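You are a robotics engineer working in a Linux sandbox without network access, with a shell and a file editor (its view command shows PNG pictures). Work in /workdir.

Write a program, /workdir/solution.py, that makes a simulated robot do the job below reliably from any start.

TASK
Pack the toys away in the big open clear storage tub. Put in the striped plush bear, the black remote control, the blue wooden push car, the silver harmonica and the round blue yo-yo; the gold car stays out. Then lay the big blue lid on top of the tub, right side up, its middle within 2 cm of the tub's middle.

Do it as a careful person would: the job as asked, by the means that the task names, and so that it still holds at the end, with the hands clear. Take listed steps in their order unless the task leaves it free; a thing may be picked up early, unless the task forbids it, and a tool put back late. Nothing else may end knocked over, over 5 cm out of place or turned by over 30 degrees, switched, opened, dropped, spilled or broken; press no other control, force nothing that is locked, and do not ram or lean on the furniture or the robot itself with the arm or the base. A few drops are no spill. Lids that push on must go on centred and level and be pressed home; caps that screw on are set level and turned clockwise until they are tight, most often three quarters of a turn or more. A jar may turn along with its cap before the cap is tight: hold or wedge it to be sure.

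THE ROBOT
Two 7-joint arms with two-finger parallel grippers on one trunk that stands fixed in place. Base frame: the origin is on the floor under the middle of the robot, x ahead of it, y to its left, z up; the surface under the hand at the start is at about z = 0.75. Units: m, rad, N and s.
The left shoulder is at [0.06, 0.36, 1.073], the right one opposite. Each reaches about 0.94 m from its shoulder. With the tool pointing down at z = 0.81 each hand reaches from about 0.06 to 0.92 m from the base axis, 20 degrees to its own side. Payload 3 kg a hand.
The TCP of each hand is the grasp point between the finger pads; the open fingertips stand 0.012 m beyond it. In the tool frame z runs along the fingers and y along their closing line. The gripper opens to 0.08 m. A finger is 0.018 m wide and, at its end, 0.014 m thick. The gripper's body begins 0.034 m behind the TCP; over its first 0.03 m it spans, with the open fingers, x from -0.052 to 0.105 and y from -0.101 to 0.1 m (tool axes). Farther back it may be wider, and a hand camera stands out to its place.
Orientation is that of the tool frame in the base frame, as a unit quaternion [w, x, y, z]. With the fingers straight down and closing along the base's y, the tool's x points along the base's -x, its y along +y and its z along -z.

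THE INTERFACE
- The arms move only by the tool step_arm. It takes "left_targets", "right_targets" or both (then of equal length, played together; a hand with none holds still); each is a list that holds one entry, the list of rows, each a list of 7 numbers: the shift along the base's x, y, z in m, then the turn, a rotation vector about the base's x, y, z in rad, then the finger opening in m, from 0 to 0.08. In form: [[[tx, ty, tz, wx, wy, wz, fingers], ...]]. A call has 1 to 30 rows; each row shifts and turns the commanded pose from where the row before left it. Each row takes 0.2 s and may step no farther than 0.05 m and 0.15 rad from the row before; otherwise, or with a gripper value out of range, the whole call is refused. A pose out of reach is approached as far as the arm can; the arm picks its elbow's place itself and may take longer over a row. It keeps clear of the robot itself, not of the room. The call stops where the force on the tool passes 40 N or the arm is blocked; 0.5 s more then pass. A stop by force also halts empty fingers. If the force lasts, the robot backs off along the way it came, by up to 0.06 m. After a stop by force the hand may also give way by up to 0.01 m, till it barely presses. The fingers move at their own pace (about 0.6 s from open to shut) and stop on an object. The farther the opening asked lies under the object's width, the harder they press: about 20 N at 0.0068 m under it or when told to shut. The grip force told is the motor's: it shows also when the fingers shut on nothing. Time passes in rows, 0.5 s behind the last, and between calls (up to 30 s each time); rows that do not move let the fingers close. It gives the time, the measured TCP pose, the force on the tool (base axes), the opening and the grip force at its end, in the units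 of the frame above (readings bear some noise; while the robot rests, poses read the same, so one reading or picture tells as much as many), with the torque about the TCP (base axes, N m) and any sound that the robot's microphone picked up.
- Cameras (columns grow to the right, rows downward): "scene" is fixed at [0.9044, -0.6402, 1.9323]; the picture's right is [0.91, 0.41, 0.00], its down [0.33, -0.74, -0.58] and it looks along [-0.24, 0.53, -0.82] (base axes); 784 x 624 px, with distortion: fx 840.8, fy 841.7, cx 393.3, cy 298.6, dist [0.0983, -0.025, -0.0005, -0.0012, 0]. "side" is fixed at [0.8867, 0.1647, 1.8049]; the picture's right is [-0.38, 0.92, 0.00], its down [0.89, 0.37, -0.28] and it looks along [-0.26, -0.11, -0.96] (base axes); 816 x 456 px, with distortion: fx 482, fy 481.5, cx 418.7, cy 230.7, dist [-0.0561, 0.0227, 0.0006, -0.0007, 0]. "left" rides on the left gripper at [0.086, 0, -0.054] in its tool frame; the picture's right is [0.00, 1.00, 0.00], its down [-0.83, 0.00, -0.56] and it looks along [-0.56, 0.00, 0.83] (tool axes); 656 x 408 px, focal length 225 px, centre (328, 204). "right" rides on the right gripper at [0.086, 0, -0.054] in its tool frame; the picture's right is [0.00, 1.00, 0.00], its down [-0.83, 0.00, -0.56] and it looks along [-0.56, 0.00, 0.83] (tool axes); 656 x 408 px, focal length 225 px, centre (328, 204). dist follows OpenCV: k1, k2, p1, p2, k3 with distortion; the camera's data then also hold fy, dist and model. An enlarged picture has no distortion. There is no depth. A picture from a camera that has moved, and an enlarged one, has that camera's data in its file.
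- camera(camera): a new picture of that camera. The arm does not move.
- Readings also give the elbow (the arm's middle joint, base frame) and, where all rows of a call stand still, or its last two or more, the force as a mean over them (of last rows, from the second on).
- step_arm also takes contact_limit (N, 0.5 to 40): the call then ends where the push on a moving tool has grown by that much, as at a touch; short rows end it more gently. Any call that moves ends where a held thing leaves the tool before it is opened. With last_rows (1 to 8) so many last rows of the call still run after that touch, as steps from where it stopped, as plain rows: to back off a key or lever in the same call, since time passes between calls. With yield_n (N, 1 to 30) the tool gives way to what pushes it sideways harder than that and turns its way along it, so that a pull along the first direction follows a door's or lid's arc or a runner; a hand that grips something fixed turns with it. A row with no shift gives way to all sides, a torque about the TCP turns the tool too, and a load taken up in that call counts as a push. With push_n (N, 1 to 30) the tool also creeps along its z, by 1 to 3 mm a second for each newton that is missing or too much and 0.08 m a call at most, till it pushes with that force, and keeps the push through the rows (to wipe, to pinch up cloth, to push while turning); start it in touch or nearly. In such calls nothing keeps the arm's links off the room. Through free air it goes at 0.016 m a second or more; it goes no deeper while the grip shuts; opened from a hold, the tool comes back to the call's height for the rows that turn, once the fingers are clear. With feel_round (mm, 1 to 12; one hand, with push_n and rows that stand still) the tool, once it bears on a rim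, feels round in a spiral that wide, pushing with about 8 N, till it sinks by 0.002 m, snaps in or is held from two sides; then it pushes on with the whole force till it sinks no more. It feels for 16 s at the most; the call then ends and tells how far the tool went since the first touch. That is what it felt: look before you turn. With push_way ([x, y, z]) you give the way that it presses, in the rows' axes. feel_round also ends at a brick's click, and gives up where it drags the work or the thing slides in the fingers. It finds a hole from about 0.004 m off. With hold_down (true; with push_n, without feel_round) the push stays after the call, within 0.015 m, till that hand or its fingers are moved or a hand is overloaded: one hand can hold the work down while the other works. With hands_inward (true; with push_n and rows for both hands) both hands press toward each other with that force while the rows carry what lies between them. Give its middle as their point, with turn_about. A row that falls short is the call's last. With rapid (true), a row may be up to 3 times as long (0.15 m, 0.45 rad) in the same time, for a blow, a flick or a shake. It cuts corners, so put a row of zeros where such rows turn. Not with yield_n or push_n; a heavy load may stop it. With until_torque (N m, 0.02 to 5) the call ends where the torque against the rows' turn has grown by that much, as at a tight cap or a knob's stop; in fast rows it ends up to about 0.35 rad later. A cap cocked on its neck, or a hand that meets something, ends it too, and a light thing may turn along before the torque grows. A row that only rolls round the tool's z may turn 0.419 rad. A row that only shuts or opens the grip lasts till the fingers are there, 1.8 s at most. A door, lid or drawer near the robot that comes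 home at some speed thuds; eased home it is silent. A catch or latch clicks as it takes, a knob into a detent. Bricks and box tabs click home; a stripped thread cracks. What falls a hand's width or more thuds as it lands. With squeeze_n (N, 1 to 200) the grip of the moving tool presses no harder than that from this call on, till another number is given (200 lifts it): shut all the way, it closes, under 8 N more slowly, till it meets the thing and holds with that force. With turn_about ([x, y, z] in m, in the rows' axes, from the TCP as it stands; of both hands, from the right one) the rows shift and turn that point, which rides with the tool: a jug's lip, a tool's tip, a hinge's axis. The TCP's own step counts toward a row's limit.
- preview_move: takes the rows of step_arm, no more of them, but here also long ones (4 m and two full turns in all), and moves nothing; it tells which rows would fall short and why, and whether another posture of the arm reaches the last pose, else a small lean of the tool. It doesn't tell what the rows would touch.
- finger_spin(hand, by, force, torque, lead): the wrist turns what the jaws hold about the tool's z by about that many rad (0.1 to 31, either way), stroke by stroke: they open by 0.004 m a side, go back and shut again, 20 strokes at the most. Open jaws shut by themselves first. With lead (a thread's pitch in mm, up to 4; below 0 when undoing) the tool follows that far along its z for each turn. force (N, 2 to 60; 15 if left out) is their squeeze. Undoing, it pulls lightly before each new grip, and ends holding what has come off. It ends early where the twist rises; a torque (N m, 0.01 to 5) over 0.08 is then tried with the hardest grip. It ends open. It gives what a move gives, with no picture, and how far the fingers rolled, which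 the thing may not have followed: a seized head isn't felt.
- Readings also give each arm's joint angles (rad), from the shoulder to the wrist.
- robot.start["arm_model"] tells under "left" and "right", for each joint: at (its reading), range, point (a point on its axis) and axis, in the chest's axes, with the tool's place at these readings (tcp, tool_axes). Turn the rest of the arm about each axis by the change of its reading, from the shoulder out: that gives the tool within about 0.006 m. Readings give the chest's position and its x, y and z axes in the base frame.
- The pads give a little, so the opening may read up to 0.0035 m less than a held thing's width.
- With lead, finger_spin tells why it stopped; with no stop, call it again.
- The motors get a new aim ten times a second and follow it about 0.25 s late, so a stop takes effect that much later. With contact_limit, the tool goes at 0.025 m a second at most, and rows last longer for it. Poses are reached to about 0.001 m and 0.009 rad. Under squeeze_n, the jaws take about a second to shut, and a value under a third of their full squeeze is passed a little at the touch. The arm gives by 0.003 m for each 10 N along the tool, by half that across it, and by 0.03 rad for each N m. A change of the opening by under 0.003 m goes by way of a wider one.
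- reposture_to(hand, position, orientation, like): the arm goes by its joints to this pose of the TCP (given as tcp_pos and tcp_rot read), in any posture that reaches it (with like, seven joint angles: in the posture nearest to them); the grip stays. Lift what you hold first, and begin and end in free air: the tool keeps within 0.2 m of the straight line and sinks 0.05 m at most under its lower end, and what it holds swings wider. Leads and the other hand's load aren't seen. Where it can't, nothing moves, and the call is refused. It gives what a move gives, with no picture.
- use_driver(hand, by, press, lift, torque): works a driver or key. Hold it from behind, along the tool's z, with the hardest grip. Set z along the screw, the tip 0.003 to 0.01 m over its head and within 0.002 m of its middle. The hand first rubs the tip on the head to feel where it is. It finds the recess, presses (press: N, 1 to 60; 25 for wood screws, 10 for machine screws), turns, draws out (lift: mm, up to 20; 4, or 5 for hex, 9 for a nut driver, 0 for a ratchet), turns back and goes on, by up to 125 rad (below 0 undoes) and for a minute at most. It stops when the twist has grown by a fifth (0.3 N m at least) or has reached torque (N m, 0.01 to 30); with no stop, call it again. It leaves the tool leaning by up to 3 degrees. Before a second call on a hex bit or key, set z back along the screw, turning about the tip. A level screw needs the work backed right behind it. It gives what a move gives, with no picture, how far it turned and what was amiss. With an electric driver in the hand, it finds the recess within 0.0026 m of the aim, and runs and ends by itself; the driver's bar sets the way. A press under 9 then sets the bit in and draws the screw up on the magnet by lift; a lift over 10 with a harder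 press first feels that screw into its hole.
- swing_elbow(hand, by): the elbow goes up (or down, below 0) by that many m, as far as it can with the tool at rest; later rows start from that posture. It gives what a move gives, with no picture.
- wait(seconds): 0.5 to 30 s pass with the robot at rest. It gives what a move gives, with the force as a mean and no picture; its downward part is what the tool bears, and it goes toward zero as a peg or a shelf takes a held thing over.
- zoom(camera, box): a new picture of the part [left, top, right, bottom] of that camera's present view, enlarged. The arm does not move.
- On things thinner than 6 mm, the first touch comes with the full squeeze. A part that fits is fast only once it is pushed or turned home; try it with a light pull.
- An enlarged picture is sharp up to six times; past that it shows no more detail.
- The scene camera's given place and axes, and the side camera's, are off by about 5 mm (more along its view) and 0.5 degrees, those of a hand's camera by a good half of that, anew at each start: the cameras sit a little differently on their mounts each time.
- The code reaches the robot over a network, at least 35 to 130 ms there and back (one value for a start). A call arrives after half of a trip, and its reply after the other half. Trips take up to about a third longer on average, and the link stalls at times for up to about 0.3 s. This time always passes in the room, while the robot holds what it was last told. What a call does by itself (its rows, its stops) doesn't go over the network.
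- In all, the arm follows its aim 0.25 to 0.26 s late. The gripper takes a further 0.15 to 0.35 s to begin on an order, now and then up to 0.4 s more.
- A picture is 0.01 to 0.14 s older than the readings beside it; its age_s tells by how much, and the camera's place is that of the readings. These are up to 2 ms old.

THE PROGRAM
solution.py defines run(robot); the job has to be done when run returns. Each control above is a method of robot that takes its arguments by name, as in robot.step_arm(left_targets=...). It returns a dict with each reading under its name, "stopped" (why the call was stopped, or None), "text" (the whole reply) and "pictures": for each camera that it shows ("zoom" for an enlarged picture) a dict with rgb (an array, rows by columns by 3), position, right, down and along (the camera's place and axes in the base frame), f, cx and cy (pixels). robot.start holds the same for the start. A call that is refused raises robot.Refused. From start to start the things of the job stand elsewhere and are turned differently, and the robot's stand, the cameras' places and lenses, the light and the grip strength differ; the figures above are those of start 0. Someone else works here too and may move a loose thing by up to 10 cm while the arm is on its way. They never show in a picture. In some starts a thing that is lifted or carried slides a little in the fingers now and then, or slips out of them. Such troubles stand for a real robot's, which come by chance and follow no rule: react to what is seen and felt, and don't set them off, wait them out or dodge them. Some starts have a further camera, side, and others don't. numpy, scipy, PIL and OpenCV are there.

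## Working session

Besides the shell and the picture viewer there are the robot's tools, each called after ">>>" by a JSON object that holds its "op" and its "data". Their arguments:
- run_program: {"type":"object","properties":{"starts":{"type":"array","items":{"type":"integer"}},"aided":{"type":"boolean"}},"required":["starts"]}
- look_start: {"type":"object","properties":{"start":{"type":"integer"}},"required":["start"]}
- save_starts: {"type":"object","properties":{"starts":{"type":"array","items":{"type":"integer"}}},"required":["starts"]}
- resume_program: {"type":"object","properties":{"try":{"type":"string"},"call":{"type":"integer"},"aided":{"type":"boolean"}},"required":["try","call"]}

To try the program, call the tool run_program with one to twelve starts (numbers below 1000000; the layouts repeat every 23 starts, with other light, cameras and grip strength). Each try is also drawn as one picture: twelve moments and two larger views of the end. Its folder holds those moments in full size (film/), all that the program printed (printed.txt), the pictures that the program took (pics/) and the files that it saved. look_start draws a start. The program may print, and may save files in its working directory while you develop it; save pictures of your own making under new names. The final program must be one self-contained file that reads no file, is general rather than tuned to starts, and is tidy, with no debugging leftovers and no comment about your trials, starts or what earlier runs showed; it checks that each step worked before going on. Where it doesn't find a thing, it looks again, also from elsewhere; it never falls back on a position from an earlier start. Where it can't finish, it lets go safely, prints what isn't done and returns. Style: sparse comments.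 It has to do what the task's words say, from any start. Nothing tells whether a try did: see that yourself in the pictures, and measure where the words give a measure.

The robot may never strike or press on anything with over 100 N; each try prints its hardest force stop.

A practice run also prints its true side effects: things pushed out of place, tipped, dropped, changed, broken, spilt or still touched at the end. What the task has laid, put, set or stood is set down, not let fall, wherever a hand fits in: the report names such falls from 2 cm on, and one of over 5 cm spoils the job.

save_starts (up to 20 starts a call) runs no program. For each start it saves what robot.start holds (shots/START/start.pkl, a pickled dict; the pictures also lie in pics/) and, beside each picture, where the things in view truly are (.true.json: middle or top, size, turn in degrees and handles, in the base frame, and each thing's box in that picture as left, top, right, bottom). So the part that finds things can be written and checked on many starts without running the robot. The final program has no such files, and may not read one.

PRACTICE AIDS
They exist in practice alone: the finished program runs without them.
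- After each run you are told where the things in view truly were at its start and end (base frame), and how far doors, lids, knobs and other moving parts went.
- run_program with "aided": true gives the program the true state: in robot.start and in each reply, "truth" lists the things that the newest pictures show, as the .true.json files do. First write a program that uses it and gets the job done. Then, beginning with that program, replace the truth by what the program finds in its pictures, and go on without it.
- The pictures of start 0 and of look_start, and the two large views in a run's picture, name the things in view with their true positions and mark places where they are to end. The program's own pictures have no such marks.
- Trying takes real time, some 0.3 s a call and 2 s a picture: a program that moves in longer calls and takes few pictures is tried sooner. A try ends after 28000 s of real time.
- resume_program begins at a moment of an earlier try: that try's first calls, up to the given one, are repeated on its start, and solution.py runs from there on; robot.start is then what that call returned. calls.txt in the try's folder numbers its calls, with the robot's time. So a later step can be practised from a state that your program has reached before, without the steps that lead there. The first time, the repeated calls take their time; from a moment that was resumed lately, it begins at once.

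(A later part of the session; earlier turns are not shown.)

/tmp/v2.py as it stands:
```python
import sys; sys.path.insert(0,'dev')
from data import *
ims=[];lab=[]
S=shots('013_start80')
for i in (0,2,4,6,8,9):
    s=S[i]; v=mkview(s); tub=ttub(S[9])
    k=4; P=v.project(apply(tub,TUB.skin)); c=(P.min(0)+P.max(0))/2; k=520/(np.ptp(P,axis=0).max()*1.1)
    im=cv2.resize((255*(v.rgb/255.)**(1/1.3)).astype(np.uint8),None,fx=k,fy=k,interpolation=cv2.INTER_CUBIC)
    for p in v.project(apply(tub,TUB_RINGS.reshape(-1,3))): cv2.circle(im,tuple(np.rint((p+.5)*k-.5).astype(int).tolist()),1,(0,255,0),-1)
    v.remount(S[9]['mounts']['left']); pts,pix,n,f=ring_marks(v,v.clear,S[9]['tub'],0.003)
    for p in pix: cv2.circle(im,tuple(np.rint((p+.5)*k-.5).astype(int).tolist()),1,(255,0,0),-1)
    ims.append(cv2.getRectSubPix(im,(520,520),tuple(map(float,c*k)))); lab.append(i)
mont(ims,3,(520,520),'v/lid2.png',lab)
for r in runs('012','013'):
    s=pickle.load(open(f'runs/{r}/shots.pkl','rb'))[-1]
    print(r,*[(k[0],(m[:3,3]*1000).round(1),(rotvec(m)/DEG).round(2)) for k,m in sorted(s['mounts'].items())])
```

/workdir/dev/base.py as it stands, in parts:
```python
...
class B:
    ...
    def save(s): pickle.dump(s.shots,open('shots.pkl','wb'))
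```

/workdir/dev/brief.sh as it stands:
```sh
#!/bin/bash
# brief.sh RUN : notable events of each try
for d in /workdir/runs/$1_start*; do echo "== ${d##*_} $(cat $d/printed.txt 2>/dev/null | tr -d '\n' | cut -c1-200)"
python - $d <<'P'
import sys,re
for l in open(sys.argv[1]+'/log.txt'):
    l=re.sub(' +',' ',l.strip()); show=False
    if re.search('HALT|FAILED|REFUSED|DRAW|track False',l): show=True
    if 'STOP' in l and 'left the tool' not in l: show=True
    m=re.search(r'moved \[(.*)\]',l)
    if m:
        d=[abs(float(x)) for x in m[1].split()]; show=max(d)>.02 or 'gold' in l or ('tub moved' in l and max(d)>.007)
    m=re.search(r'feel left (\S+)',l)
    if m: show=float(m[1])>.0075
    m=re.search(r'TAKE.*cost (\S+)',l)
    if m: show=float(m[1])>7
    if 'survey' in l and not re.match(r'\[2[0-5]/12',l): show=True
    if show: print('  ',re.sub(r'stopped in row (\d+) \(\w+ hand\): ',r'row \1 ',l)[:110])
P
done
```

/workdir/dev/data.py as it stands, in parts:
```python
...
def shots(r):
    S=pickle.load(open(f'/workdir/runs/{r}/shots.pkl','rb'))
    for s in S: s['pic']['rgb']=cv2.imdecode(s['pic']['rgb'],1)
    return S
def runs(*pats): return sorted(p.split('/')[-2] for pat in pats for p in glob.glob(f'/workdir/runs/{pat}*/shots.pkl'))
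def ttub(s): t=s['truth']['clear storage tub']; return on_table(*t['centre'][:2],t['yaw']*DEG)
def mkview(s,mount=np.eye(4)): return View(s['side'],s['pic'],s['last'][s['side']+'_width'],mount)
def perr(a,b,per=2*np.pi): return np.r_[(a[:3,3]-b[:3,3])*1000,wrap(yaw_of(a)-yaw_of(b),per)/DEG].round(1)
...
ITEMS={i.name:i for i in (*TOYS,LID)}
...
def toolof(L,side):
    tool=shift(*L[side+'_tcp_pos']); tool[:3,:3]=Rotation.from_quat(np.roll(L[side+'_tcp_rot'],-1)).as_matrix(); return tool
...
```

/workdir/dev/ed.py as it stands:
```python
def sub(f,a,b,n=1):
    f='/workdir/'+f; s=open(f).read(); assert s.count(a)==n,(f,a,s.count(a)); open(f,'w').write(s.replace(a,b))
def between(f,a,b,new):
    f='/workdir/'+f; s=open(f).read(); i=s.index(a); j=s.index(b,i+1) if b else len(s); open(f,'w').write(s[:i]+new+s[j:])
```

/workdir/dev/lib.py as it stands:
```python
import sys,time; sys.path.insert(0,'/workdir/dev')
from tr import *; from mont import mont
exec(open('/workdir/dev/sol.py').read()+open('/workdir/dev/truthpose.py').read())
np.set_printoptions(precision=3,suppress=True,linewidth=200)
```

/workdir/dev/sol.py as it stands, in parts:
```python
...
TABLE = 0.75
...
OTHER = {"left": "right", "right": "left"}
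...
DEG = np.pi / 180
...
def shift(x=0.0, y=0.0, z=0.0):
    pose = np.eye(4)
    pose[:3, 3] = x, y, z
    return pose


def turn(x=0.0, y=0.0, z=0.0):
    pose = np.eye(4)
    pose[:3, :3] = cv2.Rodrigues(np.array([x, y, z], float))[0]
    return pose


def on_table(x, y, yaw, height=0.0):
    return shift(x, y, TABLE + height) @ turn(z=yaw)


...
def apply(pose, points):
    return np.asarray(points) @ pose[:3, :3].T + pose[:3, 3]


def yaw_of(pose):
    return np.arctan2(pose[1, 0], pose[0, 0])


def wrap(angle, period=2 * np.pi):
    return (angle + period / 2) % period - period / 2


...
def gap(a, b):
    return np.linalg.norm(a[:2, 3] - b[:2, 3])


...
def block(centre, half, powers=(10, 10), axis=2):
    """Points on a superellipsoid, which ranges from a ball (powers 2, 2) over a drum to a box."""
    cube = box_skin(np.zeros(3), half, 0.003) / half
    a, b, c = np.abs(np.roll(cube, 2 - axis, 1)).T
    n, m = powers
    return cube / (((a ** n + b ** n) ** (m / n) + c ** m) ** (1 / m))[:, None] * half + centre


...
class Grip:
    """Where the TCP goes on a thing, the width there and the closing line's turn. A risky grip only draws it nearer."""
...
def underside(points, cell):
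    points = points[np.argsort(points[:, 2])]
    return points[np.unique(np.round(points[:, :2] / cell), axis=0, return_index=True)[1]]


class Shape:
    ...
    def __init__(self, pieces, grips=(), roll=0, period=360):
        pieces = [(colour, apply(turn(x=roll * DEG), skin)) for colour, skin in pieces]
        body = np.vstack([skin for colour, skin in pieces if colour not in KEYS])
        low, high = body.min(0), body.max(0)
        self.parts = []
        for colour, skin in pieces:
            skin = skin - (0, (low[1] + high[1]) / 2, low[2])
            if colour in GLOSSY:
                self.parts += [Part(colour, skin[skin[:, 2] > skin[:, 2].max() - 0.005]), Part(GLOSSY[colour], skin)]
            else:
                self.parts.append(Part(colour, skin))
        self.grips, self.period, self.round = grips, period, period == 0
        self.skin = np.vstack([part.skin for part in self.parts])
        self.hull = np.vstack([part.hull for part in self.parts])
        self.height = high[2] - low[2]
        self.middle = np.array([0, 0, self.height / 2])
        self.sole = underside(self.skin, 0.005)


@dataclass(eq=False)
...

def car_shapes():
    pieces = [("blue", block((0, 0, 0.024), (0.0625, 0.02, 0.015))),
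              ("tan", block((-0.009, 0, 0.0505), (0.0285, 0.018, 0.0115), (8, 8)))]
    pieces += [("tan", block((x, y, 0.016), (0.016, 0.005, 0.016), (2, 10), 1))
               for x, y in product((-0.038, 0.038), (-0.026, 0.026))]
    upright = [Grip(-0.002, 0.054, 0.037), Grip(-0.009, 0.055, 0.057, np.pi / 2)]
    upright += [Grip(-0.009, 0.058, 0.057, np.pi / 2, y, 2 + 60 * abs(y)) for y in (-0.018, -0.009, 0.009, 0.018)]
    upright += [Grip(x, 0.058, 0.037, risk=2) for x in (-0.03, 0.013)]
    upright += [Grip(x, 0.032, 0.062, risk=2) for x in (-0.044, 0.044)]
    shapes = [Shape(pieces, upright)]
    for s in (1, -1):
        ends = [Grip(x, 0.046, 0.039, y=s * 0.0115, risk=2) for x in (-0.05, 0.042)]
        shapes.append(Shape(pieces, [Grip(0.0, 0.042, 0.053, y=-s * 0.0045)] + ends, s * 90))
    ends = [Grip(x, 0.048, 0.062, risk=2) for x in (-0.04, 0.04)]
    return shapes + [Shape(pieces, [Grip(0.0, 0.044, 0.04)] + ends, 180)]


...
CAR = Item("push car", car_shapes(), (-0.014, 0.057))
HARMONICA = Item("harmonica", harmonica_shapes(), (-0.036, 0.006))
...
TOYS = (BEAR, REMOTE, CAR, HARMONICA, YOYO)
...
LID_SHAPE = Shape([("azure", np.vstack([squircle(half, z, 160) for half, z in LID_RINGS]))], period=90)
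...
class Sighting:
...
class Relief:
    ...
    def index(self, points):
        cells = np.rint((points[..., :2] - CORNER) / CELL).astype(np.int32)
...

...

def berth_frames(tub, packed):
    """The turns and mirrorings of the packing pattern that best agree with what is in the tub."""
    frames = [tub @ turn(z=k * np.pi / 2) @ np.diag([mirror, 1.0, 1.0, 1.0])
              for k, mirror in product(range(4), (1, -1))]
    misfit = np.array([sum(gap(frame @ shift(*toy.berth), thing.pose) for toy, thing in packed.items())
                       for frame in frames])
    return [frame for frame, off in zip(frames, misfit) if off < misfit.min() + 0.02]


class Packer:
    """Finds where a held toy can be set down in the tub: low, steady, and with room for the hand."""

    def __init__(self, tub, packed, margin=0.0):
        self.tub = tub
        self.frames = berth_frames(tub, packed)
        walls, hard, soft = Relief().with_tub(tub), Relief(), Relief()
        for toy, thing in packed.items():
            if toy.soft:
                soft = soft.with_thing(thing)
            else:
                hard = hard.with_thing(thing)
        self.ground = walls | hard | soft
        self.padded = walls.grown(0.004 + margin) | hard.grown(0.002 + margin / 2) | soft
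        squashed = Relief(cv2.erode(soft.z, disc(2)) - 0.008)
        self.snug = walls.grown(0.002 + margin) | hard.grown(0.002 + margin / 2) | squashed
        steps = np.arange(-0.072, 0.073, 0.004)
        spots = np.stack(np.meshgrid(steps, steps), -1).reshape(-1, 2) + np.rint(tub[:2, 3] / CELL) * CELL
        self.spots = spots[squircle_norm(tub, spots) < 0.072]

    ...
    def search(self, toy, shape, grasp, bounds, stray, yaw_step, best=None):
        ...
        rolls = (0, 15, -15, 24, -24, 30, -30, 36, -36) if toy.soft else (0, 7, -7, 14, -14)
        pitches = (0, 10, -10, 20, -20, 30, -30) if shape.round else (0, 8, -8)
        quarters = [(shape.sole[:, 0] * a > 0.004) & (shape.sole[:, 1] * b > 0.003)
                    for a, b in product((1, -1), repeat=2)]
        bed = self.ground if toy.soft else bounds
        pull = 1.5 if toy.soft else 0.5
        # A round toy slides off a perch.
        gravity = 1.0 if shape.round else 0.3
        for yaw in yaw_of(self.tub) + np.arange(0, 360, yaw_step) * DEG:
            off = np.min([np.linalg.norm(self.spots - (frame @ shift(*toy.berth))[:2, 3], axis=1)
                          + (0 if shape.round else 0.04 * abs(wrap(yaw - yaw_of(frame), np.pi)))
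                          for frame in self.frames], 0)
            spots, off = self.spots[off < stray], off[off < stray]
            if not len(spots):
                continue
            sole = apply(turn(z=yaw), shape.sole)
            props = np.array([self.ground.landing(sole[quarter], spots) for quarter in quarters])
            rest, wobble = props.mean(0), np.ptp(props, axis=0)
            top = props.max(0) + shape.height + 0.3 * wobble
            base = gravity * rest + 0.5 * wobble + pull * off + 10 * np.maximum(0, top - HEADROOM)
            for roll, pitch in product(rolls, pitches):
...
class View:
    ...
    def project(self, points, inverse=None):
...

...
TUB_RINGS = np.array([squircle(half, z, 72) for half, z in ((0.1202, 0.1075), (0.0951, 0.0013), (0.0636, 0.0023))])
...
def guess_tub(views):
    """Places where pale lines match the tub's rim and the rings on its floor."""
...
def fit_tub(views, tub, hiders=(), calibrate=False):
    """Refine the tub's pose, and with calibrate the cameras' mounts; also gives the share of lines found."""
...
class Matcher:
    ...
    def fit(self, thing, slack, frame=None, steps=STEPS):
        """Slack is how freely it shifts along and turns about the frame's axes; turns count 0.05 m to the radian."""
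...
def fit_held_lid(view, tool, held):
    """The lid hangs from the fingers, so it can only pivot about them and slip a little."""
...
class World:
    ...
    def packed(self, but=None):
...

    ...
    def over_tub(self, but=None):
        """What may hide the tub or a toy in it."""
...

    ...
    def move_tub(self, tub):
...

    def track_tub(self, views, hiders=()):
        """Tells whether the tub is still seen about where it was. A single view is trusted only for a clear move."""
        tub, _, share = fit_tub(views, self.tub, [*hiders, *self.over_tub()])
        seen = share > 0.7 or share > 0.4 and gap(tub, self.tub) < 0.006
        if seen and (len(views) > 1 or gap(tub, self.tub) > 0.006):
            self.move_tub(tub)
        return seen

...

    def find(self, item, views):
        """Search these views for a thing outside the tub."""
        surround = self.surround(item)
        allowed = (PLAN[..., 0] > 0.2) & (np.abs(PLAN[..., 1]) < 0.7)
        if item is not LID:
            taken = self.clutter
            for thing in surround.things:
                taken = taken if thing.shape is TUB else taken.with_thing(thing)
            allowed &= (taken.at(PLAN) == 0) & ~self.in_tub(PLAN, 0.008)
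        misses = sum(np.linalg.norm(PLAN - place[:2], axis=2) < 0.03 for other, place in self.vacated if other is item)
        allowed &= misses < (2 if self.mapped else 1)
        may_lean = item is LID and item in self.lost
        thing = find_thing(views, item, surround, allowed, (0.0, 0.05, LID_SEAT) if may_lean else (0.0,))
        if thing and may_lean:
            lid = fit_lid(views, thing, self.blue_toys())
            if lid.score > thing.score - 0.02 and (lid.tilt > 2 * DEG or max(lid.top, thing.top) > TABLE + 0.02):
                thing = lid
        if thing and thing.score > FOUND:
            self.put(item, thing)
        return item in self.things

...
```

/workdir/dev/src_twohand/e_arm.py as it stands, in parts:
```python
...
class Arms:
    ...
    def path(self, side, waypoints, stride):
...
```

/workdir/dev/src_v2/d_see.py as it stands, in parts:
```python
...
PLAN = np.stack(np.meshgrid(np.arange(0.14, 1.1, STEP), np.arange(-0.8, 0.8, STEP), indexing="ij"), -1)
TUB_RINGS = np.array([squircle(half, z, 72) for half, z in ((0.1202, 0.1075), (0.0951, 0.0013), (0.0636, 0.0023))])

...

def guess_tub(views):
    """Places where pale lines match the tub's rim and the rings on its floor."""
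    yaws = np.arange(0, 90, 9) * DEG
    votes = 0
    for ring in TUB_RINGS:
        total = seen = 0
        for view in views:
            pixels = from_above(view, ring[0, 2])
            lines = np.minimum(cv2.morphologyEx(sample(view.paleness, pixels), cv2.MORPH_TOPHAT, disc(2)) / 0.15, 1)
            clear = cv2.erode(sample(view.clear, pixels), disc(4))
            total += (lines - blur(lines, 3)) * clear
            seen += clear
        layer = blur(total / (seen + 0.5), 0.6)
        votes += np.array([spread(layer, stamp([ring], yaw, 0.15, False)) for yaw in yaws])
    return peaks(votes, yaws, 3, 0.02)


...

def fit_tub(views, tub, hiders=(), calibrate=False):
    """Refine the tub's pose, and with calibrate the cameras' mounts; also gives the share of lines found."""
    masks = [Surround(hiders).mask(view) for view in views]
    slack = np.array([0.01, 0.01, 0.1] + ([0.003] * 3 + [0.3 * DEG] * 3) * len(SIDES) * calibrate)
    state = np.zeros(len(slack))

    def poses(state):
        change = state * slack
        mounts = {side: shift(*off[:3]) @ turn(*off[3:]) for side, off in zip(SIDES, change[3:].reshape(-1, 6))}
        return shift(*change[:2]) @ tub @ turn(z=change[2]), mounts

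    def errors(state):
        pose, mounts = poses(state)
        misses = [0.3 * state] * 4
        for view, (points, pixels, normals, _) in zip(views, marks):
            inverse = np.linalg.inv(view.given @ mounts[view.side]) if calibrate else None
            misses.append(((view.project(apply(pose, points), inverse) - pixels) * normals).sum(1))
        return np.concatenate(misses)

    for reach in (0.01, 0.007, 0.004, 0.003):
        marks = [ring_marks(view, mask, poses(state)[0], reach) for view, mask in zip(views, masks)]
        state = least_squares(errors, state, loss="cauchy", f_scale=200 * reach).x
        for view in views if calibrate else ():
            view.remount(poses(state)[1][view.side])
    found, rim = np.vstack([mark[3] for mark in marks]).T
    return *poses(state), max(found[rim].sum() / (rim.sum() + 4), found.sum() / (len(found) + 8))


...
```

>>> {"op": "run_program", "data": {"starts": [304,312,320], "aided": true}}

```text
start 304: the program ran to its end; ended at 446 s after 196 calls; force stops 0; side effects: none; picture: runs/043_start304/film.png
truly, at the start (base frame, m): striped plush bear middle [0.647, -0.083, 0.78]; clear storage tub middle [0.513, 0.163, 0.804], turned -4.0 degrees; blue wooden push car middle [0.777, 0.265, 0.785], turned -119.0 degrees; black remote control middle [0.643, -0.251, 0.765], turned -85.0 degrees; yo-yo middle [0.774, 0.149, 0.768], turned 30.0 degrees; harmonica middle [0.83, 0.037, 0.76], turned -58.0 degrees; blue tub lid middle [0.414, -0.19, 0.757], turned -90.0 degrees; orange forward key middle [0.625, -0.22, 0.767], slid to -0.0 (shut 0.0, open 0.002); black reverse key middle [0.629, -0.25, 0.766], slid to -0.0 (shut 0.0, open 0.002); battery middle [0.56, 0.385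, 0.761], turned 3.0 degrees; battery middle [0.56, 0.42, 0.761], turned 0.0 degrees; white battery tray middle [0.56, 0.42, 0.757], turned -90.0 degrees
truly, at the end (base frame, m): striped plush bear middle [0.505, 0.096, 0.785]; clear storage tub middle [0.512, 0.165, 0.804], turned -4.0 degrees; blue wooden push car middle [0.509, 0.225, 0.789], turned 179.0 degrees; black remote control middle [0.48, 0.171, 0.769], turned -4.0 degrees; yo-yo middle [0.573, 0.146, 0.772], turned 25.0 degrees; harmonica middle [0.478, 0.168, 0.795], turned 176.0 degrees; blue tub lid middle [0.512, 0.174, 0.865], turned -94.0 degrees; sponge middle [0.55, 0.595, 0.766]; plastic cup middle [0.675, 0.62, 0.8], turned -90.0 degrees; battery middle [0.56, 0.455, 0.761], turned -3.0 degrees; surface spray bottle trigger middle [0.844, 0.62, 0.93], turned to -0.0 degrees (shut 0.0, open 20.0); battery middle [0.56, 0.42, 0.761], turned 0.0 degrees; white battery tray middle [0.56, 0.42, 0.757], turned -90.0 degrees; battery middle [0.56, 0.385, 0.761], turned 3.0 degrees; rear axle middle [0.708, -0.432, 0.765], turned to -0.0 degrees (shut 0.0, open 360.0); small steel screwdriver middle [0.735, -0.535, 0.754], turned -149.0 degrees
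truly, parts that move: orange forward key slides from 0 (shut) to 2 (open) mm: -0 at the start, -0 to -0 on the way, -0 at the end; black reverse key slides from 0 (shut) to 2 (open) mm: -0 at the start, -0 to -0 on the way, -0 at the end; front push car wheels turns from 0 (shut) to 360 (open) degrees: 0 at the start, -2.9 to 140.2 on the way, 136.8 at the end; rear axle turns from 0 (shut) to 360 (open) degrees: -0 at the start, -0 to -0 on the way, -0 at the end; kitchen scale tare button slides from 0 (shut) to 2 (open) mm: -0 at the start, -0 to -0 on the way, -0 at the end; rear push car wheels turns from 0 (shut) to 360 (open) degrees: 0 at the start, -41.7 to 0 on the way, -41.7 at the end; left car door turns from 0 (shut) to 60 (open) degrees: 0 at the start, 0 to 0 on the way, 0 at the end; clear pencil case lid turns from 0 (shut) to 110 (open) degrees: 134.7 at the start, 134.7 to 134.7 on the way, 134.7 at the end

start 312: the program ran to its end; ended at 459 s after 197 calls; force stops 0; side effects: none; picture: runs/043_start312/film.png
truly, at the start (base frame, m): striped plush bear middle [0.613, -0.158, 0.78]; clear storage tub middle [0.56, 0.133, 0.804], turned -86.0 degrees; blue wooden push car middle [0.88, 0.145, 0.785], turned -73.0 degrees; black remote control middle [0.773, -0.143, 0.765], turned -43.0 degrees; yo-yo middle [0.856, 0.271, 0.768], turned -63.0 degrees; harmonica middle [0.806, 0.011, 0.76], turned 33.0 degrees; blue tub lid middle [0.39, -0.14, 0.757], turned -90.0 degrees; orange forward key middle [0.737, -0.132, 0.767], slid to -0.0 (shut 0.0, open 0.002); left car door middle [0.74, -0.348, 0.779], turned to 0.0 degrees (shut 0.0, open 60.0); rear axle middle [0.683, -0.382, 0.765], turned to -0.0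 degrees (shut 0.0, open 360.0); gold toy car middle [0.735, -0.381, 0.781], turned -89.0 degrees; right car door middle [0.741, -0.415, 0.779], turned to 0.0 degrees (shut 0.0, open 60.0); left front wheel middle [0.787, -0.344, 0.765], turned to 0.0 degrees (shut 0.0, open 360.0)
truly, at the end (base frame, m): striped plush bear middle [0.494, 0.129, 0.786]; clear storage tub middle [0.561, 0.134, 0.804], turned -86.0 degrees; blue wooden push car middle [0.619, 0.133, 0.789], turned -86.0 degrees; black remote control middle [0.559, 0.169, 0.769], turned -87.0 degrees; yo-yo middle [0.54, 0.066, 0.772], turned -145.0 degrees; harmonica middle [0.556, 0.167, 0.795], turned 93.0 degrees; blue tub lid middle [0.561, 0.133, 0.857], turned -85.0 degrees; sponge middle [0.6, 0.645, 0.766]; battery middle [0.61, 0.505, 0.761], turned -3.0 degrees; battery middle [0.61, 0.47, 0.761], turned 0.0 degrees; plastic cup middle [0.725, 0.67, 0.8], turned -90.0 degrees; white battery tray middle [0.61, 0.47, 0.757], turned -90.0 degrees; battery middle [0.61, 0.435, 0.761], turned 3.0 degrees; small steel screwdriver middle [0.71, -0.485, 0.754], turned -149.0 degrees; surface spray bottle trigger middle [0.894, 0.67, 0.93], turned to -0.0 degrees (shut 0.0, open 20.0); rear axle middle [0.683, -0.382, 0.765], turned to -0.0 degrees (shut 0.0, open 360.0)
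truly, parts that move: orange forward key slides from 0 (shut) to 2 (open) mm: -0 at the start, -0 to -0 on the way, -0 at the end; left car door turns from 0 (shut) to 60 (open) degrees: 0 at the start, 0 to 0 on the way, 0 at the end; rear axle turns from 0 (shut) to 360 (open) degrees: -0 at the start, -0 to -0 on the way, -0 at the end; right car door turns from 0 (shut) to 60 (open) degrees: 0 at the start, 0 to 0 on the way, 0 at the end; left front wheel turns from 0 (shut) to 360 (open) degrees: 0 at the start, 0 to 0 on the way, 0 at the end; black reverse key slides from 0 (shut) to 2 (open) mm: -0 at the start, -0 to -0 on the way, -0 at the end; rear push car wheels turns from 0 (shut) to 360 (open) degrees: 0 at the start, -3.8 to 0 on the way, -1.5 at the end; front push car wheels turns from 0 (shut) to 360 (open) degrees: 0 at the start, -5.3 to 0 on the way, -0.1 at the end

start 320: the program ran to its end; ended at 576 s after 248 calls; force stops 0; side effects: none; picture: runs/043_start320/film.png
truly, at the start (base frame, m): striped plush bear middle [0.607, -0.201, 0.78]; clear storage tub middle [0.543, 0.144, 0.804], turned 106.0 degrees; blue wooden push car middle [0.769, 0.291, 0.785], turned -79.0 degrees; black remote control middle [0.761, -0.229, 0.765], turned -77.0 degrees; yo-yo middle [0.873, -0.006, 0.768], turned 128.0 degrees; harmonica middle [0.57, -0.076, 0.76], turned 167.0 degrees; blue tub lid middle [0.37, -0.228, 0.757], turned -90.0 degrees; orange forward key middle [0.738, -0.201, 0.767], slid to -0.0 (shut 0.0, open 0.002); left car door middle [0.72, -0.436, 0.779], turned to 0.0 degrees (shut 0.0, open 60.0); rear axle middle [0.663, -0.47, 0.765], turned to -0.0 degrees (shut 0.0, open 360.0); gold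 toy car middle [0.715, -0.469, 0.781], turned -89.0 degrees; right car door middle [0.721, -0.503, 0.779], turned to 0.0 degrees (shut 0.0, open 60.0); left front wheel middle [0.767, -0.432, 0.765], turned to 0.0 degrees (shut 0.0, open 360.0); front push car wheels middle [0.776, 0.254, 0.766], turned to -0.0 degrees (shut 0.0, open 360.0); rear push car wheels middle [0.762, 0.328, 0.766], turned to -0.0 degrees (shut 0.0, open 360.0)
truly, at the end (base frame, m): striped plush bear middle [0.529, 0.205, 0.785]; clear storage tub middle [0.547, 0.139, 0.804], turned 106.0 degrees; blue wooden push car middle [0.567, 0.082, 0.789], turned 17.0 degrees; black remote control middle [0.581, 0.143, 0.769], turned -158.0 degrees; yo-yo middle [0.479, 0.131, 0.772], turned 115.0 degrees; harmonica middle [0.58, 0.145, 0.795], turned 16.0 degrees; blue tub lid middle [0.547, 0.139, 0.857], turned -74.0 degrees; sponge middle [0.55, 0.595, 0.766]; plastic cup middle [0.675, 0.62, 0.8], turned -90.0 degrees; battery middle [0.56, 0.455, 0.761], turned -3.0 degrees; surface spray bottle trigger middle [0.844, 0.62, 0.93], turned to -0.0 degrees (shut 0.0, open 20.0); battery middle [0.56, 0.42, 0.761], turned 0.0 degrees; rear axle middle [0.663, -0.47, 0.765], turned to -0.0 degrees (shut 0.0, open 360.0); white battery tray middle [0.56, 0.42, 0.757], turned -90.0 degrees; right car door middle [0.721, -0.503, 0.779], turned to 0.0 degrees (shut 0.0, open 60.0); small steel screwdriver middle [0.69, -0.574, 0.754], turned -149.0 degrees
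truly, parts that move: orange forward key slides from 0 (shut) to 2 (open) mm: -0 at the start, -0 to -0 on the way, -0 at the end; left car door turns from 0 (shut) to 60 (open) degrees: 0 at the start, 0 to 0 on the way, 0 at the end; rear axle turns from 0 (shut) to 360 (open) degrees: -0 at the start, -0 to -0 on the way, -0 at the end; right car door turns from 0 (shut) to 60 (open) degrees: 0 at the start, 0 to 0 on the way, 0 at the end; left front wheel turns from 0 (shut) to 360 (open) degrees: 0 at the start, 0 to 0 on the way, 0 at the end; front push car wheels turns from 0 (shut) to 360 (open) degrees: -0 at the start, -5 to 108.7 on the way, 101.9 at the end; rear push car wheels turns from 0 (shut) to 360 (open) degrees: -0 at the start, -95 to -0 on the way, -95 at the end; black reverse key slides from 0 (shut) to 2 (open) mm: -0 at the start, -0 to -0 on the way, -0 at the end
```

```bash
cd /workdir; cp dev/v2.py solution.py; dev/brief.sh 043; for s in 304 312; do echo == $s; tail -22 runs/043_start$s/log.txt | tr -s ' ' | cut -c1-130; done
```

```text
== start304 
   [22/12] track False tub e[ 1 -2] y1
   [83/26] HALT row 10 the held thing left the tool; the commanded pose is now the measured
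   [122/37] HALT row 10 the held thing left the tool; the commanded pose is now the measured
   [186/56] track False tub e[0 9] y-0
   [187/56] feel left 0.014
   [190/57] track False tub e[0 9] y-0
== start312 
   [55/21] HALT row 10 the held thing left the tool; the commanded pose is now the measured
   [140/42] HALT row 11 the held thing left the tool; the commanded pose is now the measured
== start320 
   [54/21] HALT row 18 the held thing left the tool; the commanded pose is now the measured
   [76/27] DRAW [-0.028 -0.003 0. ] 0.002
   [116/38] HALT row 11 the held thing left the tool; the commanded pose is now the measured
   [177/54] DRAW [-0.102 -0.044 0. ] 0.035
   [234/66] track False tub e[-1 -1] y-0
   [236/67] track False tub e[-4 -3] y-2
   [238/68] track False tub e[-4 -3] y-2
== 304
[156/47] recheck yo-y e[-1 0 0] y0 t0/0 s0.85 drift 0.002
[159/48] recheck yo-y e[1 0 0] y0 t0/0 s0.62 drift 0.003
[160/48] width 0.053
[160/48] stow fall 0.015 cost 0.027 rest 0.004
[162/49] track True tub e[ 0 -1] y0
[167/49] t 388 yo-yo moved [ 0.004 -0.005 -0.015] tilt 0
[172/51] inspect tub e[0 0] y0 bear e[2 1 3] y9 t11/None s0.56 cont e[0 1 1] y-1 t1/0 s0.53 car e[-1 0 -1] y-0 t1/0 s0.75 harm e[0
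[173/51] TAKE lid right cost -0.127 grip (0.000 0.000 0.000) lean [ 0. -0.]
[175/52] recheck lid e[-1 0 0] y-0 t0/0 s0.97 drift 0.003
[178/53] recheck lid e[-3 0 0] y0 t0/0 s0.96 drift 0.004
[179/53] width 0.016
[182/54] held lid e[ 0 -1 1] y-1 t1/1 s0.89
[182/54] track True tub e[0 9] y-0
[184/55] held lid e[-1 -1 1] y-0 t0/2 s0.93
[184/55] track True tub e[0 9] y-0
[186/56] held lid e[-1 0 1] y-0 t1/2 s0.93
[186/56] track False tub e[0 9] y-0
[187/56] feel left 0.014
[188/56] t 428 blue tub lid moved [ 0. 0. -0.004] tilt 0
[190/57] track False tub e[0 9] y-0
[195/59] inspect tub e[0 9] y-0 bear e[2 9 3] y9 t11/None s0.56 cont e[ 0 10 1] y-1 t1/0 s0.53 car e[ 0 9 -1] y-1 t1/0 s0.75 harm 
[196/59] cpu 44.900
== 312
[157/48] recheck yo-y e[1 0 0] y0 t0/0 s0.69 drift 0.005
[158/48] width 0.053
[158/48] stow fall 0.015 cost 0.037 rest 0.004
[161/49] track True tub e[0 0] y0
[166/49] t 395 yo-yo moved [-0.008 -0.008 -0.016] tilt 0
[169/49] reposture left [ 0.365 0.187 0. 2.065 0. 0.967 -1.009] [ 0.059 0.19 0.377 2.049 0.421 1.012 -1.353]
[173/51] inspect tub e[0 0] y0 bear e[-3 2 0] y-3 t9/None s0.54 cont e[ 0 -1 0] y-0 t5/0 s0.54 car e[ 0 0 -3] y-0 t2/0 s0.78 harm 
[174/51] TAKE lid right cost -0.132 grip (0.000 0.000 0.000) lean [ 0. -0.]
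[176/52] recheck lid e[-1 -1 0] y-0 t0/0 s0.97 drift 0.000
[179/53] recheck lid e[-3 0 0] y0 t0/0 s0.97 drift 0.004
[180/53] width 0.016
[183/54] held lid e[-1 -1 1] y-1 t1/3 s0.86
[183/54] track True tub e[0 0] y0
[185/55] held lid e[ 0 -1 -1] y-0 t0/2 s0.90
[185/55] track True tub e[0 0] y0
[187/56] held lid e[-1 -1 -1] y-0 t0/2 s0.93
[187/56] track True tub e[0 0] y0
[188/56] feel left 0.005
[189/56] t 441 yo-yo moved [0. 0.006 0. ] tilt 0
[189/56] t 441 blue tub lid moved [-0.001 0. -0.004] tilt 0
[196/59] inspect tub e[ 0 -1] y1 bear e[-2 1 0] y-3 t9/None s0.54 cont e[ 0 -1 0] y0 t5/0 s0.54 car e[ 0 1 -3] y0 t2/0 s0.78 harm 
[197/59] cpu 40.594
```

```bash
cd /workdir; python - <<'E'
s=open('src/d_see.py').read()
i=s.index('TUB_RINGS') if 'TUB_RINGS' in s else s.index('def guess_tub')
j=s.index('\n\n\n',s.index('def fit_tub'))
print(s[i-200:j])
E
grep -n "def fit_held_lid" -A16 src/d_see.py; ls runs | grep -E '^03[56]' | tr '\n' ' '; nproc
```

```text
 ---------------------------------------------------------------- finding the tub

STEP = 0.004
PLAN = np.stack(np.meshgrid(np.arange(0.14, 1.1, STEP), np.arange(-0.8, 0.8, STEP), indexing="ij"), -1)
TUB_RINGS = np.array([squircle(half, z, 72) for half, z in ((0.1202, 0.1075), (0.0951, 0.0013), (0.0636, 0.0023))])


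def from_above(view, height):
    """For each cell of the plan, at this height, its pixel in the view."""
    return view.project(np.dstack([PLAN, np.full(PLAN.shape[:2], TABLE + height)]))


def steepness(view):
    eye = view.pose[:3, 3]
    return 1 / (1 + np.square(PLAN - eye[:2]).sum(2) / (eye[2] - TABLE) ** 2).astype(np.float32)


def stamp(outlines, yaw, reach, filled):
    """Outlines drawn at the plan's scale, as a filter kernel."""
    half = int(reach / STEP) + 1
    kernel = np.zeros((2 * half + 1,) * 2, np.uint8)
    for outline in outlines:
        cells = apply(turn(z=yaw), outline)[:, 1::-1] / STEP + half
        if filled:
            fill_hull(kernel, cells, 255)
        else:
            cv2.polylines(kernel, [np.rint(cells * 16).astype(np.int32)], True, 255, 1, cv2.LINE_AA, 4)
    return kernel.astype(np.float32) / 255


def spread(image, kernel):
    return cv2.filter2D(image, -1, kernel, borderType=cv2.BORDER_CONSTANT)


def peaks(votes, yaws, count, apart):
    """The poses on the table with the most votes, not too near each other."""
    best, which = votes.max(0), votes.argmax(0)
    for _ in range(count):
        i, j = np.unravel_index(best.argmax(), best.shape)
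        if best[i, j] > 0:
            yield on_table(*PLAN[i, j], yaws[which[i, j]])
        cv2.circle(best, (int(j), int(i)), int(apart / STEP), 0, -1)


def guess_tub(views):
    """Places where pale lines match the tub's rim and the rings on its floor."""
    yaws = np.arange(0, 90, 9) * DEG
    votes = 0
    for ring in TUB_RINGS:
        total = seen = 0
        for view in views:
            pixels = from_above(view, ring[0, 2])
            lines = np.minimum(cv2.morphologyEx(sample(view.paleness, pixels), cv2.MORPH_TOPHAT, disc(2)) / 0.15, 1)
            clear = cv2.erode(sample(view.clear, pixels), disc(4))
            total += (lines - blur(lines, 3)) * clear
            seen += clear
        layer = blur(total / (seen + 0.5), 0.6)
        votes += np.array([spread(layer, stamp([ring], yaw, 0.15, False)) for yaw in yaws])
    return peaks(votes, yaws, 3, 0.02)


def ring_marks(view, clear, tub, reach):
    """Points of the tub's rings, where a pale line was found near each, and the lines' normals.

    Last comes, for each visible point, whether a line was found and whether it is on the rim.
    """
    pixels = view.project(apply(tub, TUB_RINGS))
    normals = (np.roll(pixels, 1, 1) - np.roll(pixels, -1, 1)).reshape(-1, 2)[:, ::-1] * (1, -1)
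    normals /= np.linalg.norm(normals, axis=1, keepdims=True) + 1e-9
    points, pixels = TUB_RINGS.reshape(-1, 3), pixels.reshape(-1, 2)
    across = np.arange(-0.02, 0.0201, 0.0005)
    stride = normals * (view.f / view.depth(apply(tub, points)))[:, None]
    lines = pixels[:, None] + across[:, None] * stride[:, None]
    ridge = -gaussian_filter1d(sample(view.paleness, lines).astype(float), 4, order=2, truncate=6) * 16
    best = np.where(np.abs(across) <= reach, ridge * (1 - 0.5 * (across / reach) ** 2), -1).argmax(1)
    before, peak, after = (ridge[np.arange(len(best)), best + k] for k in (-1, 0, 1))
    visible = sample(clear, lines)[:, np.abs(across) < reach + 0.005].min(1) > 0.99
    found = visible & (peak > 0.02) & (np.abs(across[best]) < reach - 0.0006) & (2 * peak > before + after)
    offset = across[best] + 0.0005 * np.clip((after - before) / (2 * (2 * peak - before - after) + 1e-9), -2, 2)
    return points[found], (pixels + offset[:, None] * stride)[found], normals[found], np.c_[found, points[:, 2] > 0.1][visible]


def fit_tub(views, tub, hiders=(), calibrate=False):
    """Refine the tub's pose, and with calibrate the cameras' mounts; also gives the share of lines found."""
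    masks = [Surround(hiders).mask(view) for view in views]
    slack = np.array([0.01, 0.01, 0.1] + ([0.003] * 3 + [0.3 * DEG] * 3) * len(SIDES) * calibrate)
    state = np.zeros(len(slack))

    def poses(state):
        change = state * slack
        mounts = {side: shift(*off[:3]) @ turn(*off[3:]) for side, off in zip(SIDES, change[3:].reshape(-1, 6))}
        return shift(*change[:2]) @ tub @ turn(z=change[2]), mounts

    def errors(state):
        pose, mounts = poses(state)
        misses = [0.3 * state] * 4
        for view, (points, pixels, normals, _) in zip(views, marks):
            inverse = np.linalg.inv(view.given @ mounts[view.side]) if calibrate else None
            misses.append(((view.project(apply(pose, points), inverse) - pixels) * normals).sum(1))
        return np.concatenate(misses)

    for reach in (0.01, 0.007, 0.004, 0.003):
        marks = [ring_marks(view, mask, poses(state)[0], reach) for view, mask in zip(views, masks)]
        state = least_squares(errors, state, loss="cauchy", f_scale=200 * reach).x
        for view in views if calibrate else ():
            view.remount(poses(state)[1][view.side])
    found, rim = np.vstack([mark[3] for mark in marks]).T
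    return *poses(state), max(found[rim].sum() / (rim.sum() + 4), found.sum() / (len(found) + 8))
459:def fit_held_lid(view, tool, held):
460-    """The lid hangs from the fingers, so it can only pivot about them and slip a little."""
461-    lid = Sighting(LID_SHAPE, tool @ held)
462-    for _ in range(2):
463-        matcher = Matcher([view], lid)
464-        lid = matcher.fit(lid, (0.01, 0.001, 0.003, 0.1, 0.03, 0.02), tool @ shift(z=0.008))
465-    return matcher.scored(lid)
466-
467-
468-def novelty(view, earlier, move):
469-    """Where a view differs from an earlier one from about the same place, with the scene moved so since."""
470-    ground = np.dstack([view.ground(0.03), np.full(view.clear.shape, TABLE + 0.03)])
471-    now, then = (np.log(blur(each.rgb, 1) + 15) for each in (view, earlier))
472-    then = sample(then, earlier.project(apply(np.linalg.inv(move), ground)))
473-    then += np.median(now - then)
474-    change = np.maximum(now - cv2.dilate(then, disc(1)), cv2.erode(then, disc(1)) - now).max(2)
475-    return cv2.morphologyEx(np.clip(change / 0.12, 0, 1), cv2.MORPH_CLOSE, disc(3))
035_start109 035_start122 035_start137 035_start154 035_start22 035_start246 035_start247 035_start249 035_start87 035_start99 036_start112 036_start113 036_start12 036_start122 036_start131 036_start137 036_start247 036_start249 2
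```

```bash
cd /workdir; cat > /tmp/t1.py <<'E'
import sys; sys.path.insert(0,'/workdir/dev')
from data import *
cases=[]
for r in runs('043','036','035'):
    S=shots(r); out=[]
    for i,s in enumerate(S):
        if not s['tag'].endswith('cover'): continue
        L=s['truth'].get('blue tub lid'); v=mkview(s,s['mounts'][s['side']]); T=ttub(s)
        lid=Sighting(LID_SHAPE,on_table(*L['centre'][:2],L['yaw']*DEG,L['centre'][2]-.007-TABLE))
        tool=toolof(s['last'],OTHER[s['side']])
        if s['last'][OTHER[s['side']]+'_width']<.025: lid=fit_held_lid(v,tool,np.linalg.inv(tool)@lid.pose)
        H=[lid]+[Sighting(ITEMS[n].shapes[k],p) for n,(k,p) in s['things'].items() if n!='lid']
        T=on_table(*T[:2,3],yaw_of(s['tub'])+wrap(yaw_of(T)-yaw_of(s['tub']),np.pi/2))
        t,_,sh=fit_tub([v],s['tub'],H)
        out.append('%s>%s %.2f'%(perr(s['tub'],T)[:2].round().astype(int),perr(t,T)[:2].round().astype(int),sh))
        if r=='043_start304' and len(out)==1:
            im=cv2.resize((255*(v.rgb/255.)**.7).astype(np.uint8),None,fx=3,fy=3,interpolation=cv2.INTER_CUBIC)
            for P,col in ((T,(0,255,0)),(t,(255,0,0))):
                for p in v.project(apply(P,TUB_RINGS.reshape(-1,3))): cv2.circle(im,tuple(np.rint((p+.5)*3).astype(int).tolist()),2,col,-1)
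            Image.fromarray(im[200:1000,450:1500]).save('v/t304.png')
    print(r,' | '.join(out))
E
python /tmp/t1.py 2>&1 | tr -s ' ' | cut -c1-150
```

```text
035_start109 [0 0]>[-1 -2] 0.76 | [0 0]>[ 2 -5] 0.81 | [0 0]>[-1 -2] 0.64 | [ 0 -2]>[-6 -2] 0.64
035_start122 [0 0]>[ 0 -1] 0.74 | [0 0]>[ 0 -1] 0.77
035_start137 [0 0]>[ 0 -1] 0.78 | [0 0]>[ 0 -1] 0.78 | [0 0]>[ 1 -2] 0.70 | [ 0 -1]>[-5 -1] 0.71
035_start154 [0 1]>[-1 0] 0.81 | [0 1]>[0 0] 0.76 | [0 1]>[-1 -1] 0.72 | [ 0 -1]>[ 0 -1] 0.68
035_start22 [0 0]>[-1 -1] 0.80 | [0 0]>[-1 -1] 0.78 | [0 0]>[-3 -2] 0.69 | [ 0 -1]>[-4 -2] 0.66
035_start246 [0 0]>[ 1 -1] 0.74 | [0 0]>[ 1 -1] 0.74 | [0 0]>[ 1 -2] 0.68 | [-2 -1]>[-4 -1] 0.67
035_start247 [-2 1]>[ 0 -1] 0.77 | [-2 1]>[ 0 -1] 0.81 | [-2 1]>[-2 -2] 0.63 | [-1 0]>[-2 -3] 0.69
035_start249 [0 1]>[1 9] 0.60 | [0 0]>[1 9] 0.58 | [0 0]>[-6 1] 0.50 | [-1 1]>[-6 0] 0.50
035_start87 [0 0]>[-1 2] 0.80 | [0 0]>[-2 2] 0.79 | [0 0]>[0 2] 0.78 | [0 2]>[0 3] 0.69
035_start99 [0 0]>[0 0] 0.82 | [0 0]>[0 0] 0.82 | [0 0]>[ -2 -17] 0.50 | [-1 -2]>[ 8 -2] 0.68
036_start112 [-1 0]>[-2 -3] 0.69 | [-1 0]>[-2 -3] 0.66 | [-1 0]>[-2 -3] 0.73 | [-1 1]>[-3 -3] 0.75
036_start113 [-1 -1]>[-12 2] 0.61 | [ 0 -1]>[-12 2] 0.56 | [ 0 -1]>[-11 2] 0.60 | [0 1]>[-5 -1] 0.53
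036_start12 [-1 0]>[-3 1] 0.50 | [-1 0]>[-2 1] 0.53 | [-1 0]>[-3 1] 0.56 | [-1 1]>[-3 2] 0.61
036_start122 [0 0]>[-1 -1] 0.71 | [0 0]>[-1 -2] 0.64 | [0 0]>[-2 -2] 0.62 | [0 0]>[-2 -2] 0.69
036_start131 [ 0 -1]>[ 0 -2] 0.62 | [ 0 -1]>[ 0 -1] 0.67 | [ 0 -1]>[ 0 -2] 0.59 | [0 0]>[-3 -1] 0.56
036_start137 [0 0]>[ 0 -1] 0.69 | [0 0]>[ 0 -1] 0.70 | [0 0]>[ 0 -1] 0.70 | [-2 0]>[-7 0] 0.67
036_start247 [-2 0]>[-5 6] 0.44 | [-2 0]>[-5 5] 0.39 | [-2 0]>[-9 1] 0.52 | [-1 0]>[-7 1] 0.53
036_start249 [0 0]>[-3 5] 0.54 | [0 0]>[-3 5] 0.50 | [0 0]>[-7 0] 0.60 | [-1 1]>[-6 0] 0.60
043_start304 [0 0]>[0 9] 0.75 | [0 9]>[-2 4] 0.41 | [0 9]>[-2 4] 0.37 | [0 9]>[0 8] 0.38
043_start312 [0 0]>[0 1] 0.75 | [0 0]>[0 1] 0.67 | [0 0]>[0 1] 0.68 | [ 0 -1]>[0 1] 0.69
043_start320 [-1 -1]>[-14 2] 0.48 | [-4 -2]>[-10 0] 0.58 | [-4 -2]>[-11 1] 0.53 | [-4 -2]>[-7 -1] 0.47
```

View /workdir/v/t304.png

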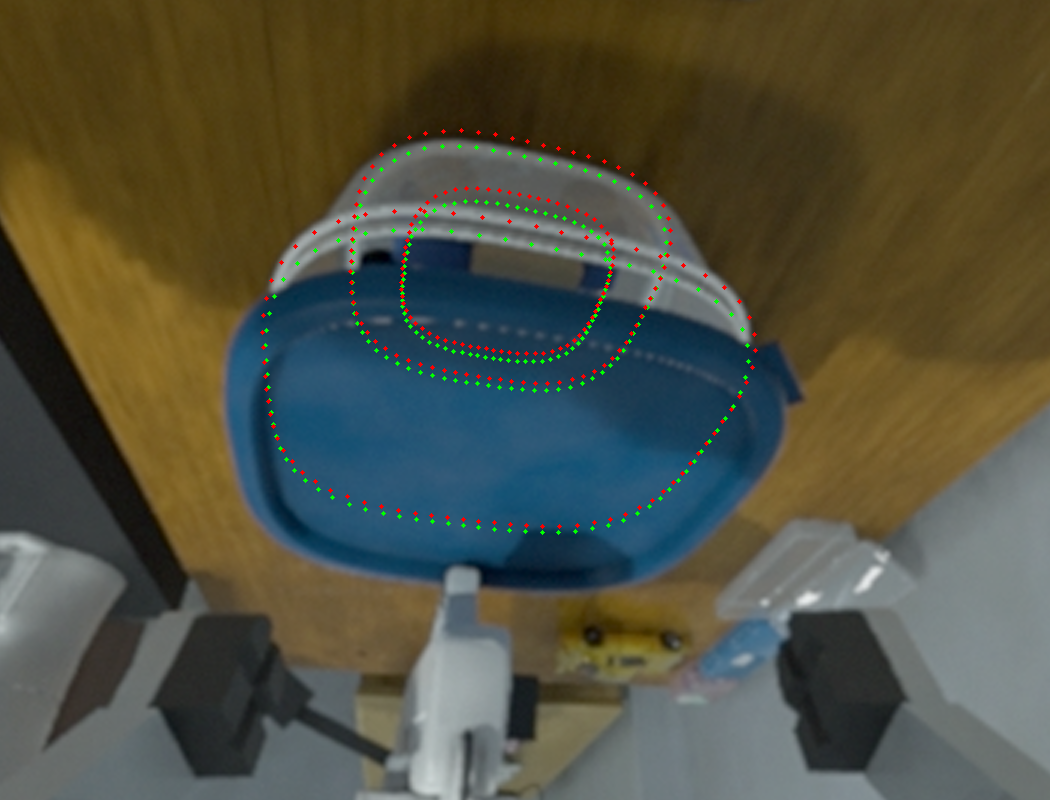

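```bash
cd /workdir; python - <<'E'
import glob,re,collections
C=collections.Counter()
for f in sorted(glob.glob('runs/0[1-4]*/log.txt')):
    r=f.split('/')[1]
    if r[:3]<'016' or r[:3] in('040','041'): continue
    seq=[]
    for l in open(f):
        if 'TAKE harmonica' in l and seq: seq.append('H')
        m=re.search(r'cont(\d?) e\[[^\]]*\] y\S+ t(\d+)/(\d+) s(\S+)',l)
        if m and ('inspect' in l or 'recheck' in l):
            k=int(m[1] or 0); t=int(m[3]); kind='i' if 'inspect' in l else 'r'
            C[kind,k>=2,45<t<135]+=1; seq.append(f'{kind}{k}/{t}/{m[4][1:]}')
    if any(re.search(r'^[ir][23]|/(8|9)\d/',s) for s in seq): print(r,' '.join(seq)[:260])
print(C)
E
```

```text
016_start62 r0/0/.90 r0/0/.57 r2/0/.78 r0/0/.75 r0/0/.78 i0/0/.48 i0/0/.50 H i0/0/.50 i0/0/.50 i0/0/.50 i0/0/.50
020_start109 r0/0/.78 r0/0/0.08 r2/0/.00 r0/0/.77 r0/0/.77 i0/0/.43 i0/0/.45 H i0/0/.42 H i0/0/.42 i0/0/.42 i0/0/.42 i0/0/.42
020_start122 r0/0/.79 r0/0/.59 r2/60/.76 r2/60/.77 r2/90/.61 r0/90/0.01 r2/90/.89 r2/90/.91 r2/90/.77 i2/90/.56 i2/90/.53 H i2/90/.54 H i2/90/.54 i2/90/.54 i2/90/.54 i2/90/.54 i2/90/.54 i2/90/.54
035_start109 r0/0/.78 r0/0/0.12 r3/0/.00 r0/0/.75 r0/0/.75 i0/0/.53 i0/0/.52 H i0/0/.52 H i0/0/.52 i0/0/.52 i0/0/.52
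035_start154 r0/0/.89 r0/0/.87 r2/90/.81 r2/90/.87 r2/90/.80 i2/90/.53 i2/90/.54 H i2/90/.54 i2/90/.54 i2/90/.54 i2/90/.54 i2/90/.54 i2/90/.54
Counter({('i', False, False): 397, ('r', False, False): 162, ('i', True, True): 17, ('r', True, True): 9, ('r', True, False): 3, ('r', False, True): 1})
```

```bash
cd /workdir; python - <<'E'
import sys; sys.path.insert(0,'dev')
from ed import *
sub('src/b_models.py',"""        self.sole = underside(self.skin, 0.005)
""","""        self.sole = underside(self.skin, 0.005)
        self.keys_take_load = np.ptp(self.skin[:, 2]) > self.height + 0.002
""")
sub('src/b_models.py',"""def car_shapes():
""","""CABIN = -0.009


def car_shapes():
""")
sub('src/b_models.py',"block((-0.009, 0, 0.0505)","block((CABIN, 0, 0.0505)")
sub('src/b_models.py',"Grip(-0.009, ","Grip(CABIN, ",2)
between('src/c_plan.py',"def berth_frames(","class Packer:",'''def berths(toy, tub, packed):
    """The toy's place in those turns and mirrorings of the packing pattern that best agree with what is in the tub.

    The harmonica's is on the remote, or on the car's roof if it would press the remote's keys.
    """
    if toy is HARMONICA and CAR in packed and any(thing.shape.keys_take_load for thing in packed.values()):
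        return [packed[CAR].pose @ shift(CABIN)]
    frames = [tub @ turn(z=k * np.pi / 2) @ np.diag([mirror, 1.0, 1.0, 1.0])
              for k, mirror in product(range(4), (1, -1))]
    misfit = np.array([sum(gap(frame @ shift(*other.berth), thing.pose) for other, thing in packed.items())
                       for frame in frames])
    return [frame @ shift(*toy.berth) for frame, off in zip(frames, misfit) if off < misfit.min() + 0.02]


''')
sub('src/c_plan.py',"""        self.tub = tub
        self.frames = berth_frames(tub, packed)
""","""        self.tub, self.packed = tub, packed
""")
sub('src/c_plan.py',"""        for yaw in yaw_of(self.tub) + np.arange(0, 360, yaw_step) * DEG:
            off = np.min([np.linalg.norm(self.spots - (frame @ shift(*toy.berth))[:2, 3], axis=1)
                          + (0 if shape.round else 0.04 * abs(wrap(yaw - yaw_of(frame), np.pi)))
                          for frame in self.frames], 0)
""","""        places = berths(toy, self.tub, self.packed)
        for yaw in yaw_of(self.tub) + np.arange(0, 360, yaw_step) * DEG:
            off = np.min([np.linalg.norm(self.spots - place[:2, 3], axis=1)
                          + (0 if shape.round else 0.04 * abs(wrap(yaw - yaw_of(place), np.pi)))
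                          for place in places], 0)
""")
between('src/f_world.py',"    def track_tub(","    def find(self",'''    def correct_tub(self, tub, views, hiders):
        """A single view is trusted only for a clear move, the more so when the lid hides most of the rim."""
        covered = any(thing.shape is LID_SHAPE for thing in [*hiders, *self.over_tub()])
        if len(views) > 1 or gap(tub, self.tub) > (0.018 if covered else 0.006):
            self.move_tub(tub)

    def track_tub(self, views, hiders=()):
        """Tells whether the tub is still seen about where it was."""
        tub, _, share = fit_tub(views, self.tub, [*hiders, *self.over_tub()])
        seen = share > 0.7 or share > 0.4 and gap(tub, self.tub) < 0.006
        if seen:
            self.correct_tub(tub, views, hiders)
        return seen

    def find_tub(self, views, hiders=()):
        if self.tub is not None and self.track_tub(views, hiders):
            return True
        fits = [fit_tub(views, guess, hiders) for guess in guess_tub(views)]
        tub, _, share = max(fits, key=lambda fit: fit[2], default=(None, None, 0))
        if share > 0.55:
            self.correct_tub(tub, views, hiders)
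        return share > 0.55

''')
E
dev/build.sh; python -c "
import sys; sys.path.insert(0,'dev')
from sol import *
print({t.name:[bool(s.keys_take_load) for s in t.shapes] for t in TOYS})"
printf '\n\nfor s_ in REMOTE.shapes: s_.keys_take_load = True\n' > dev/e17.py
dev/build.sh dev/truthpose.py dev/aid2.py dev/e17.py
```

```text
{'plush bear': [False], 'remote control': [False, False, True, True], 'push car': [False, False, False, False], 'harmonica': [False, False], 'yo-yo': [False, False]}
```

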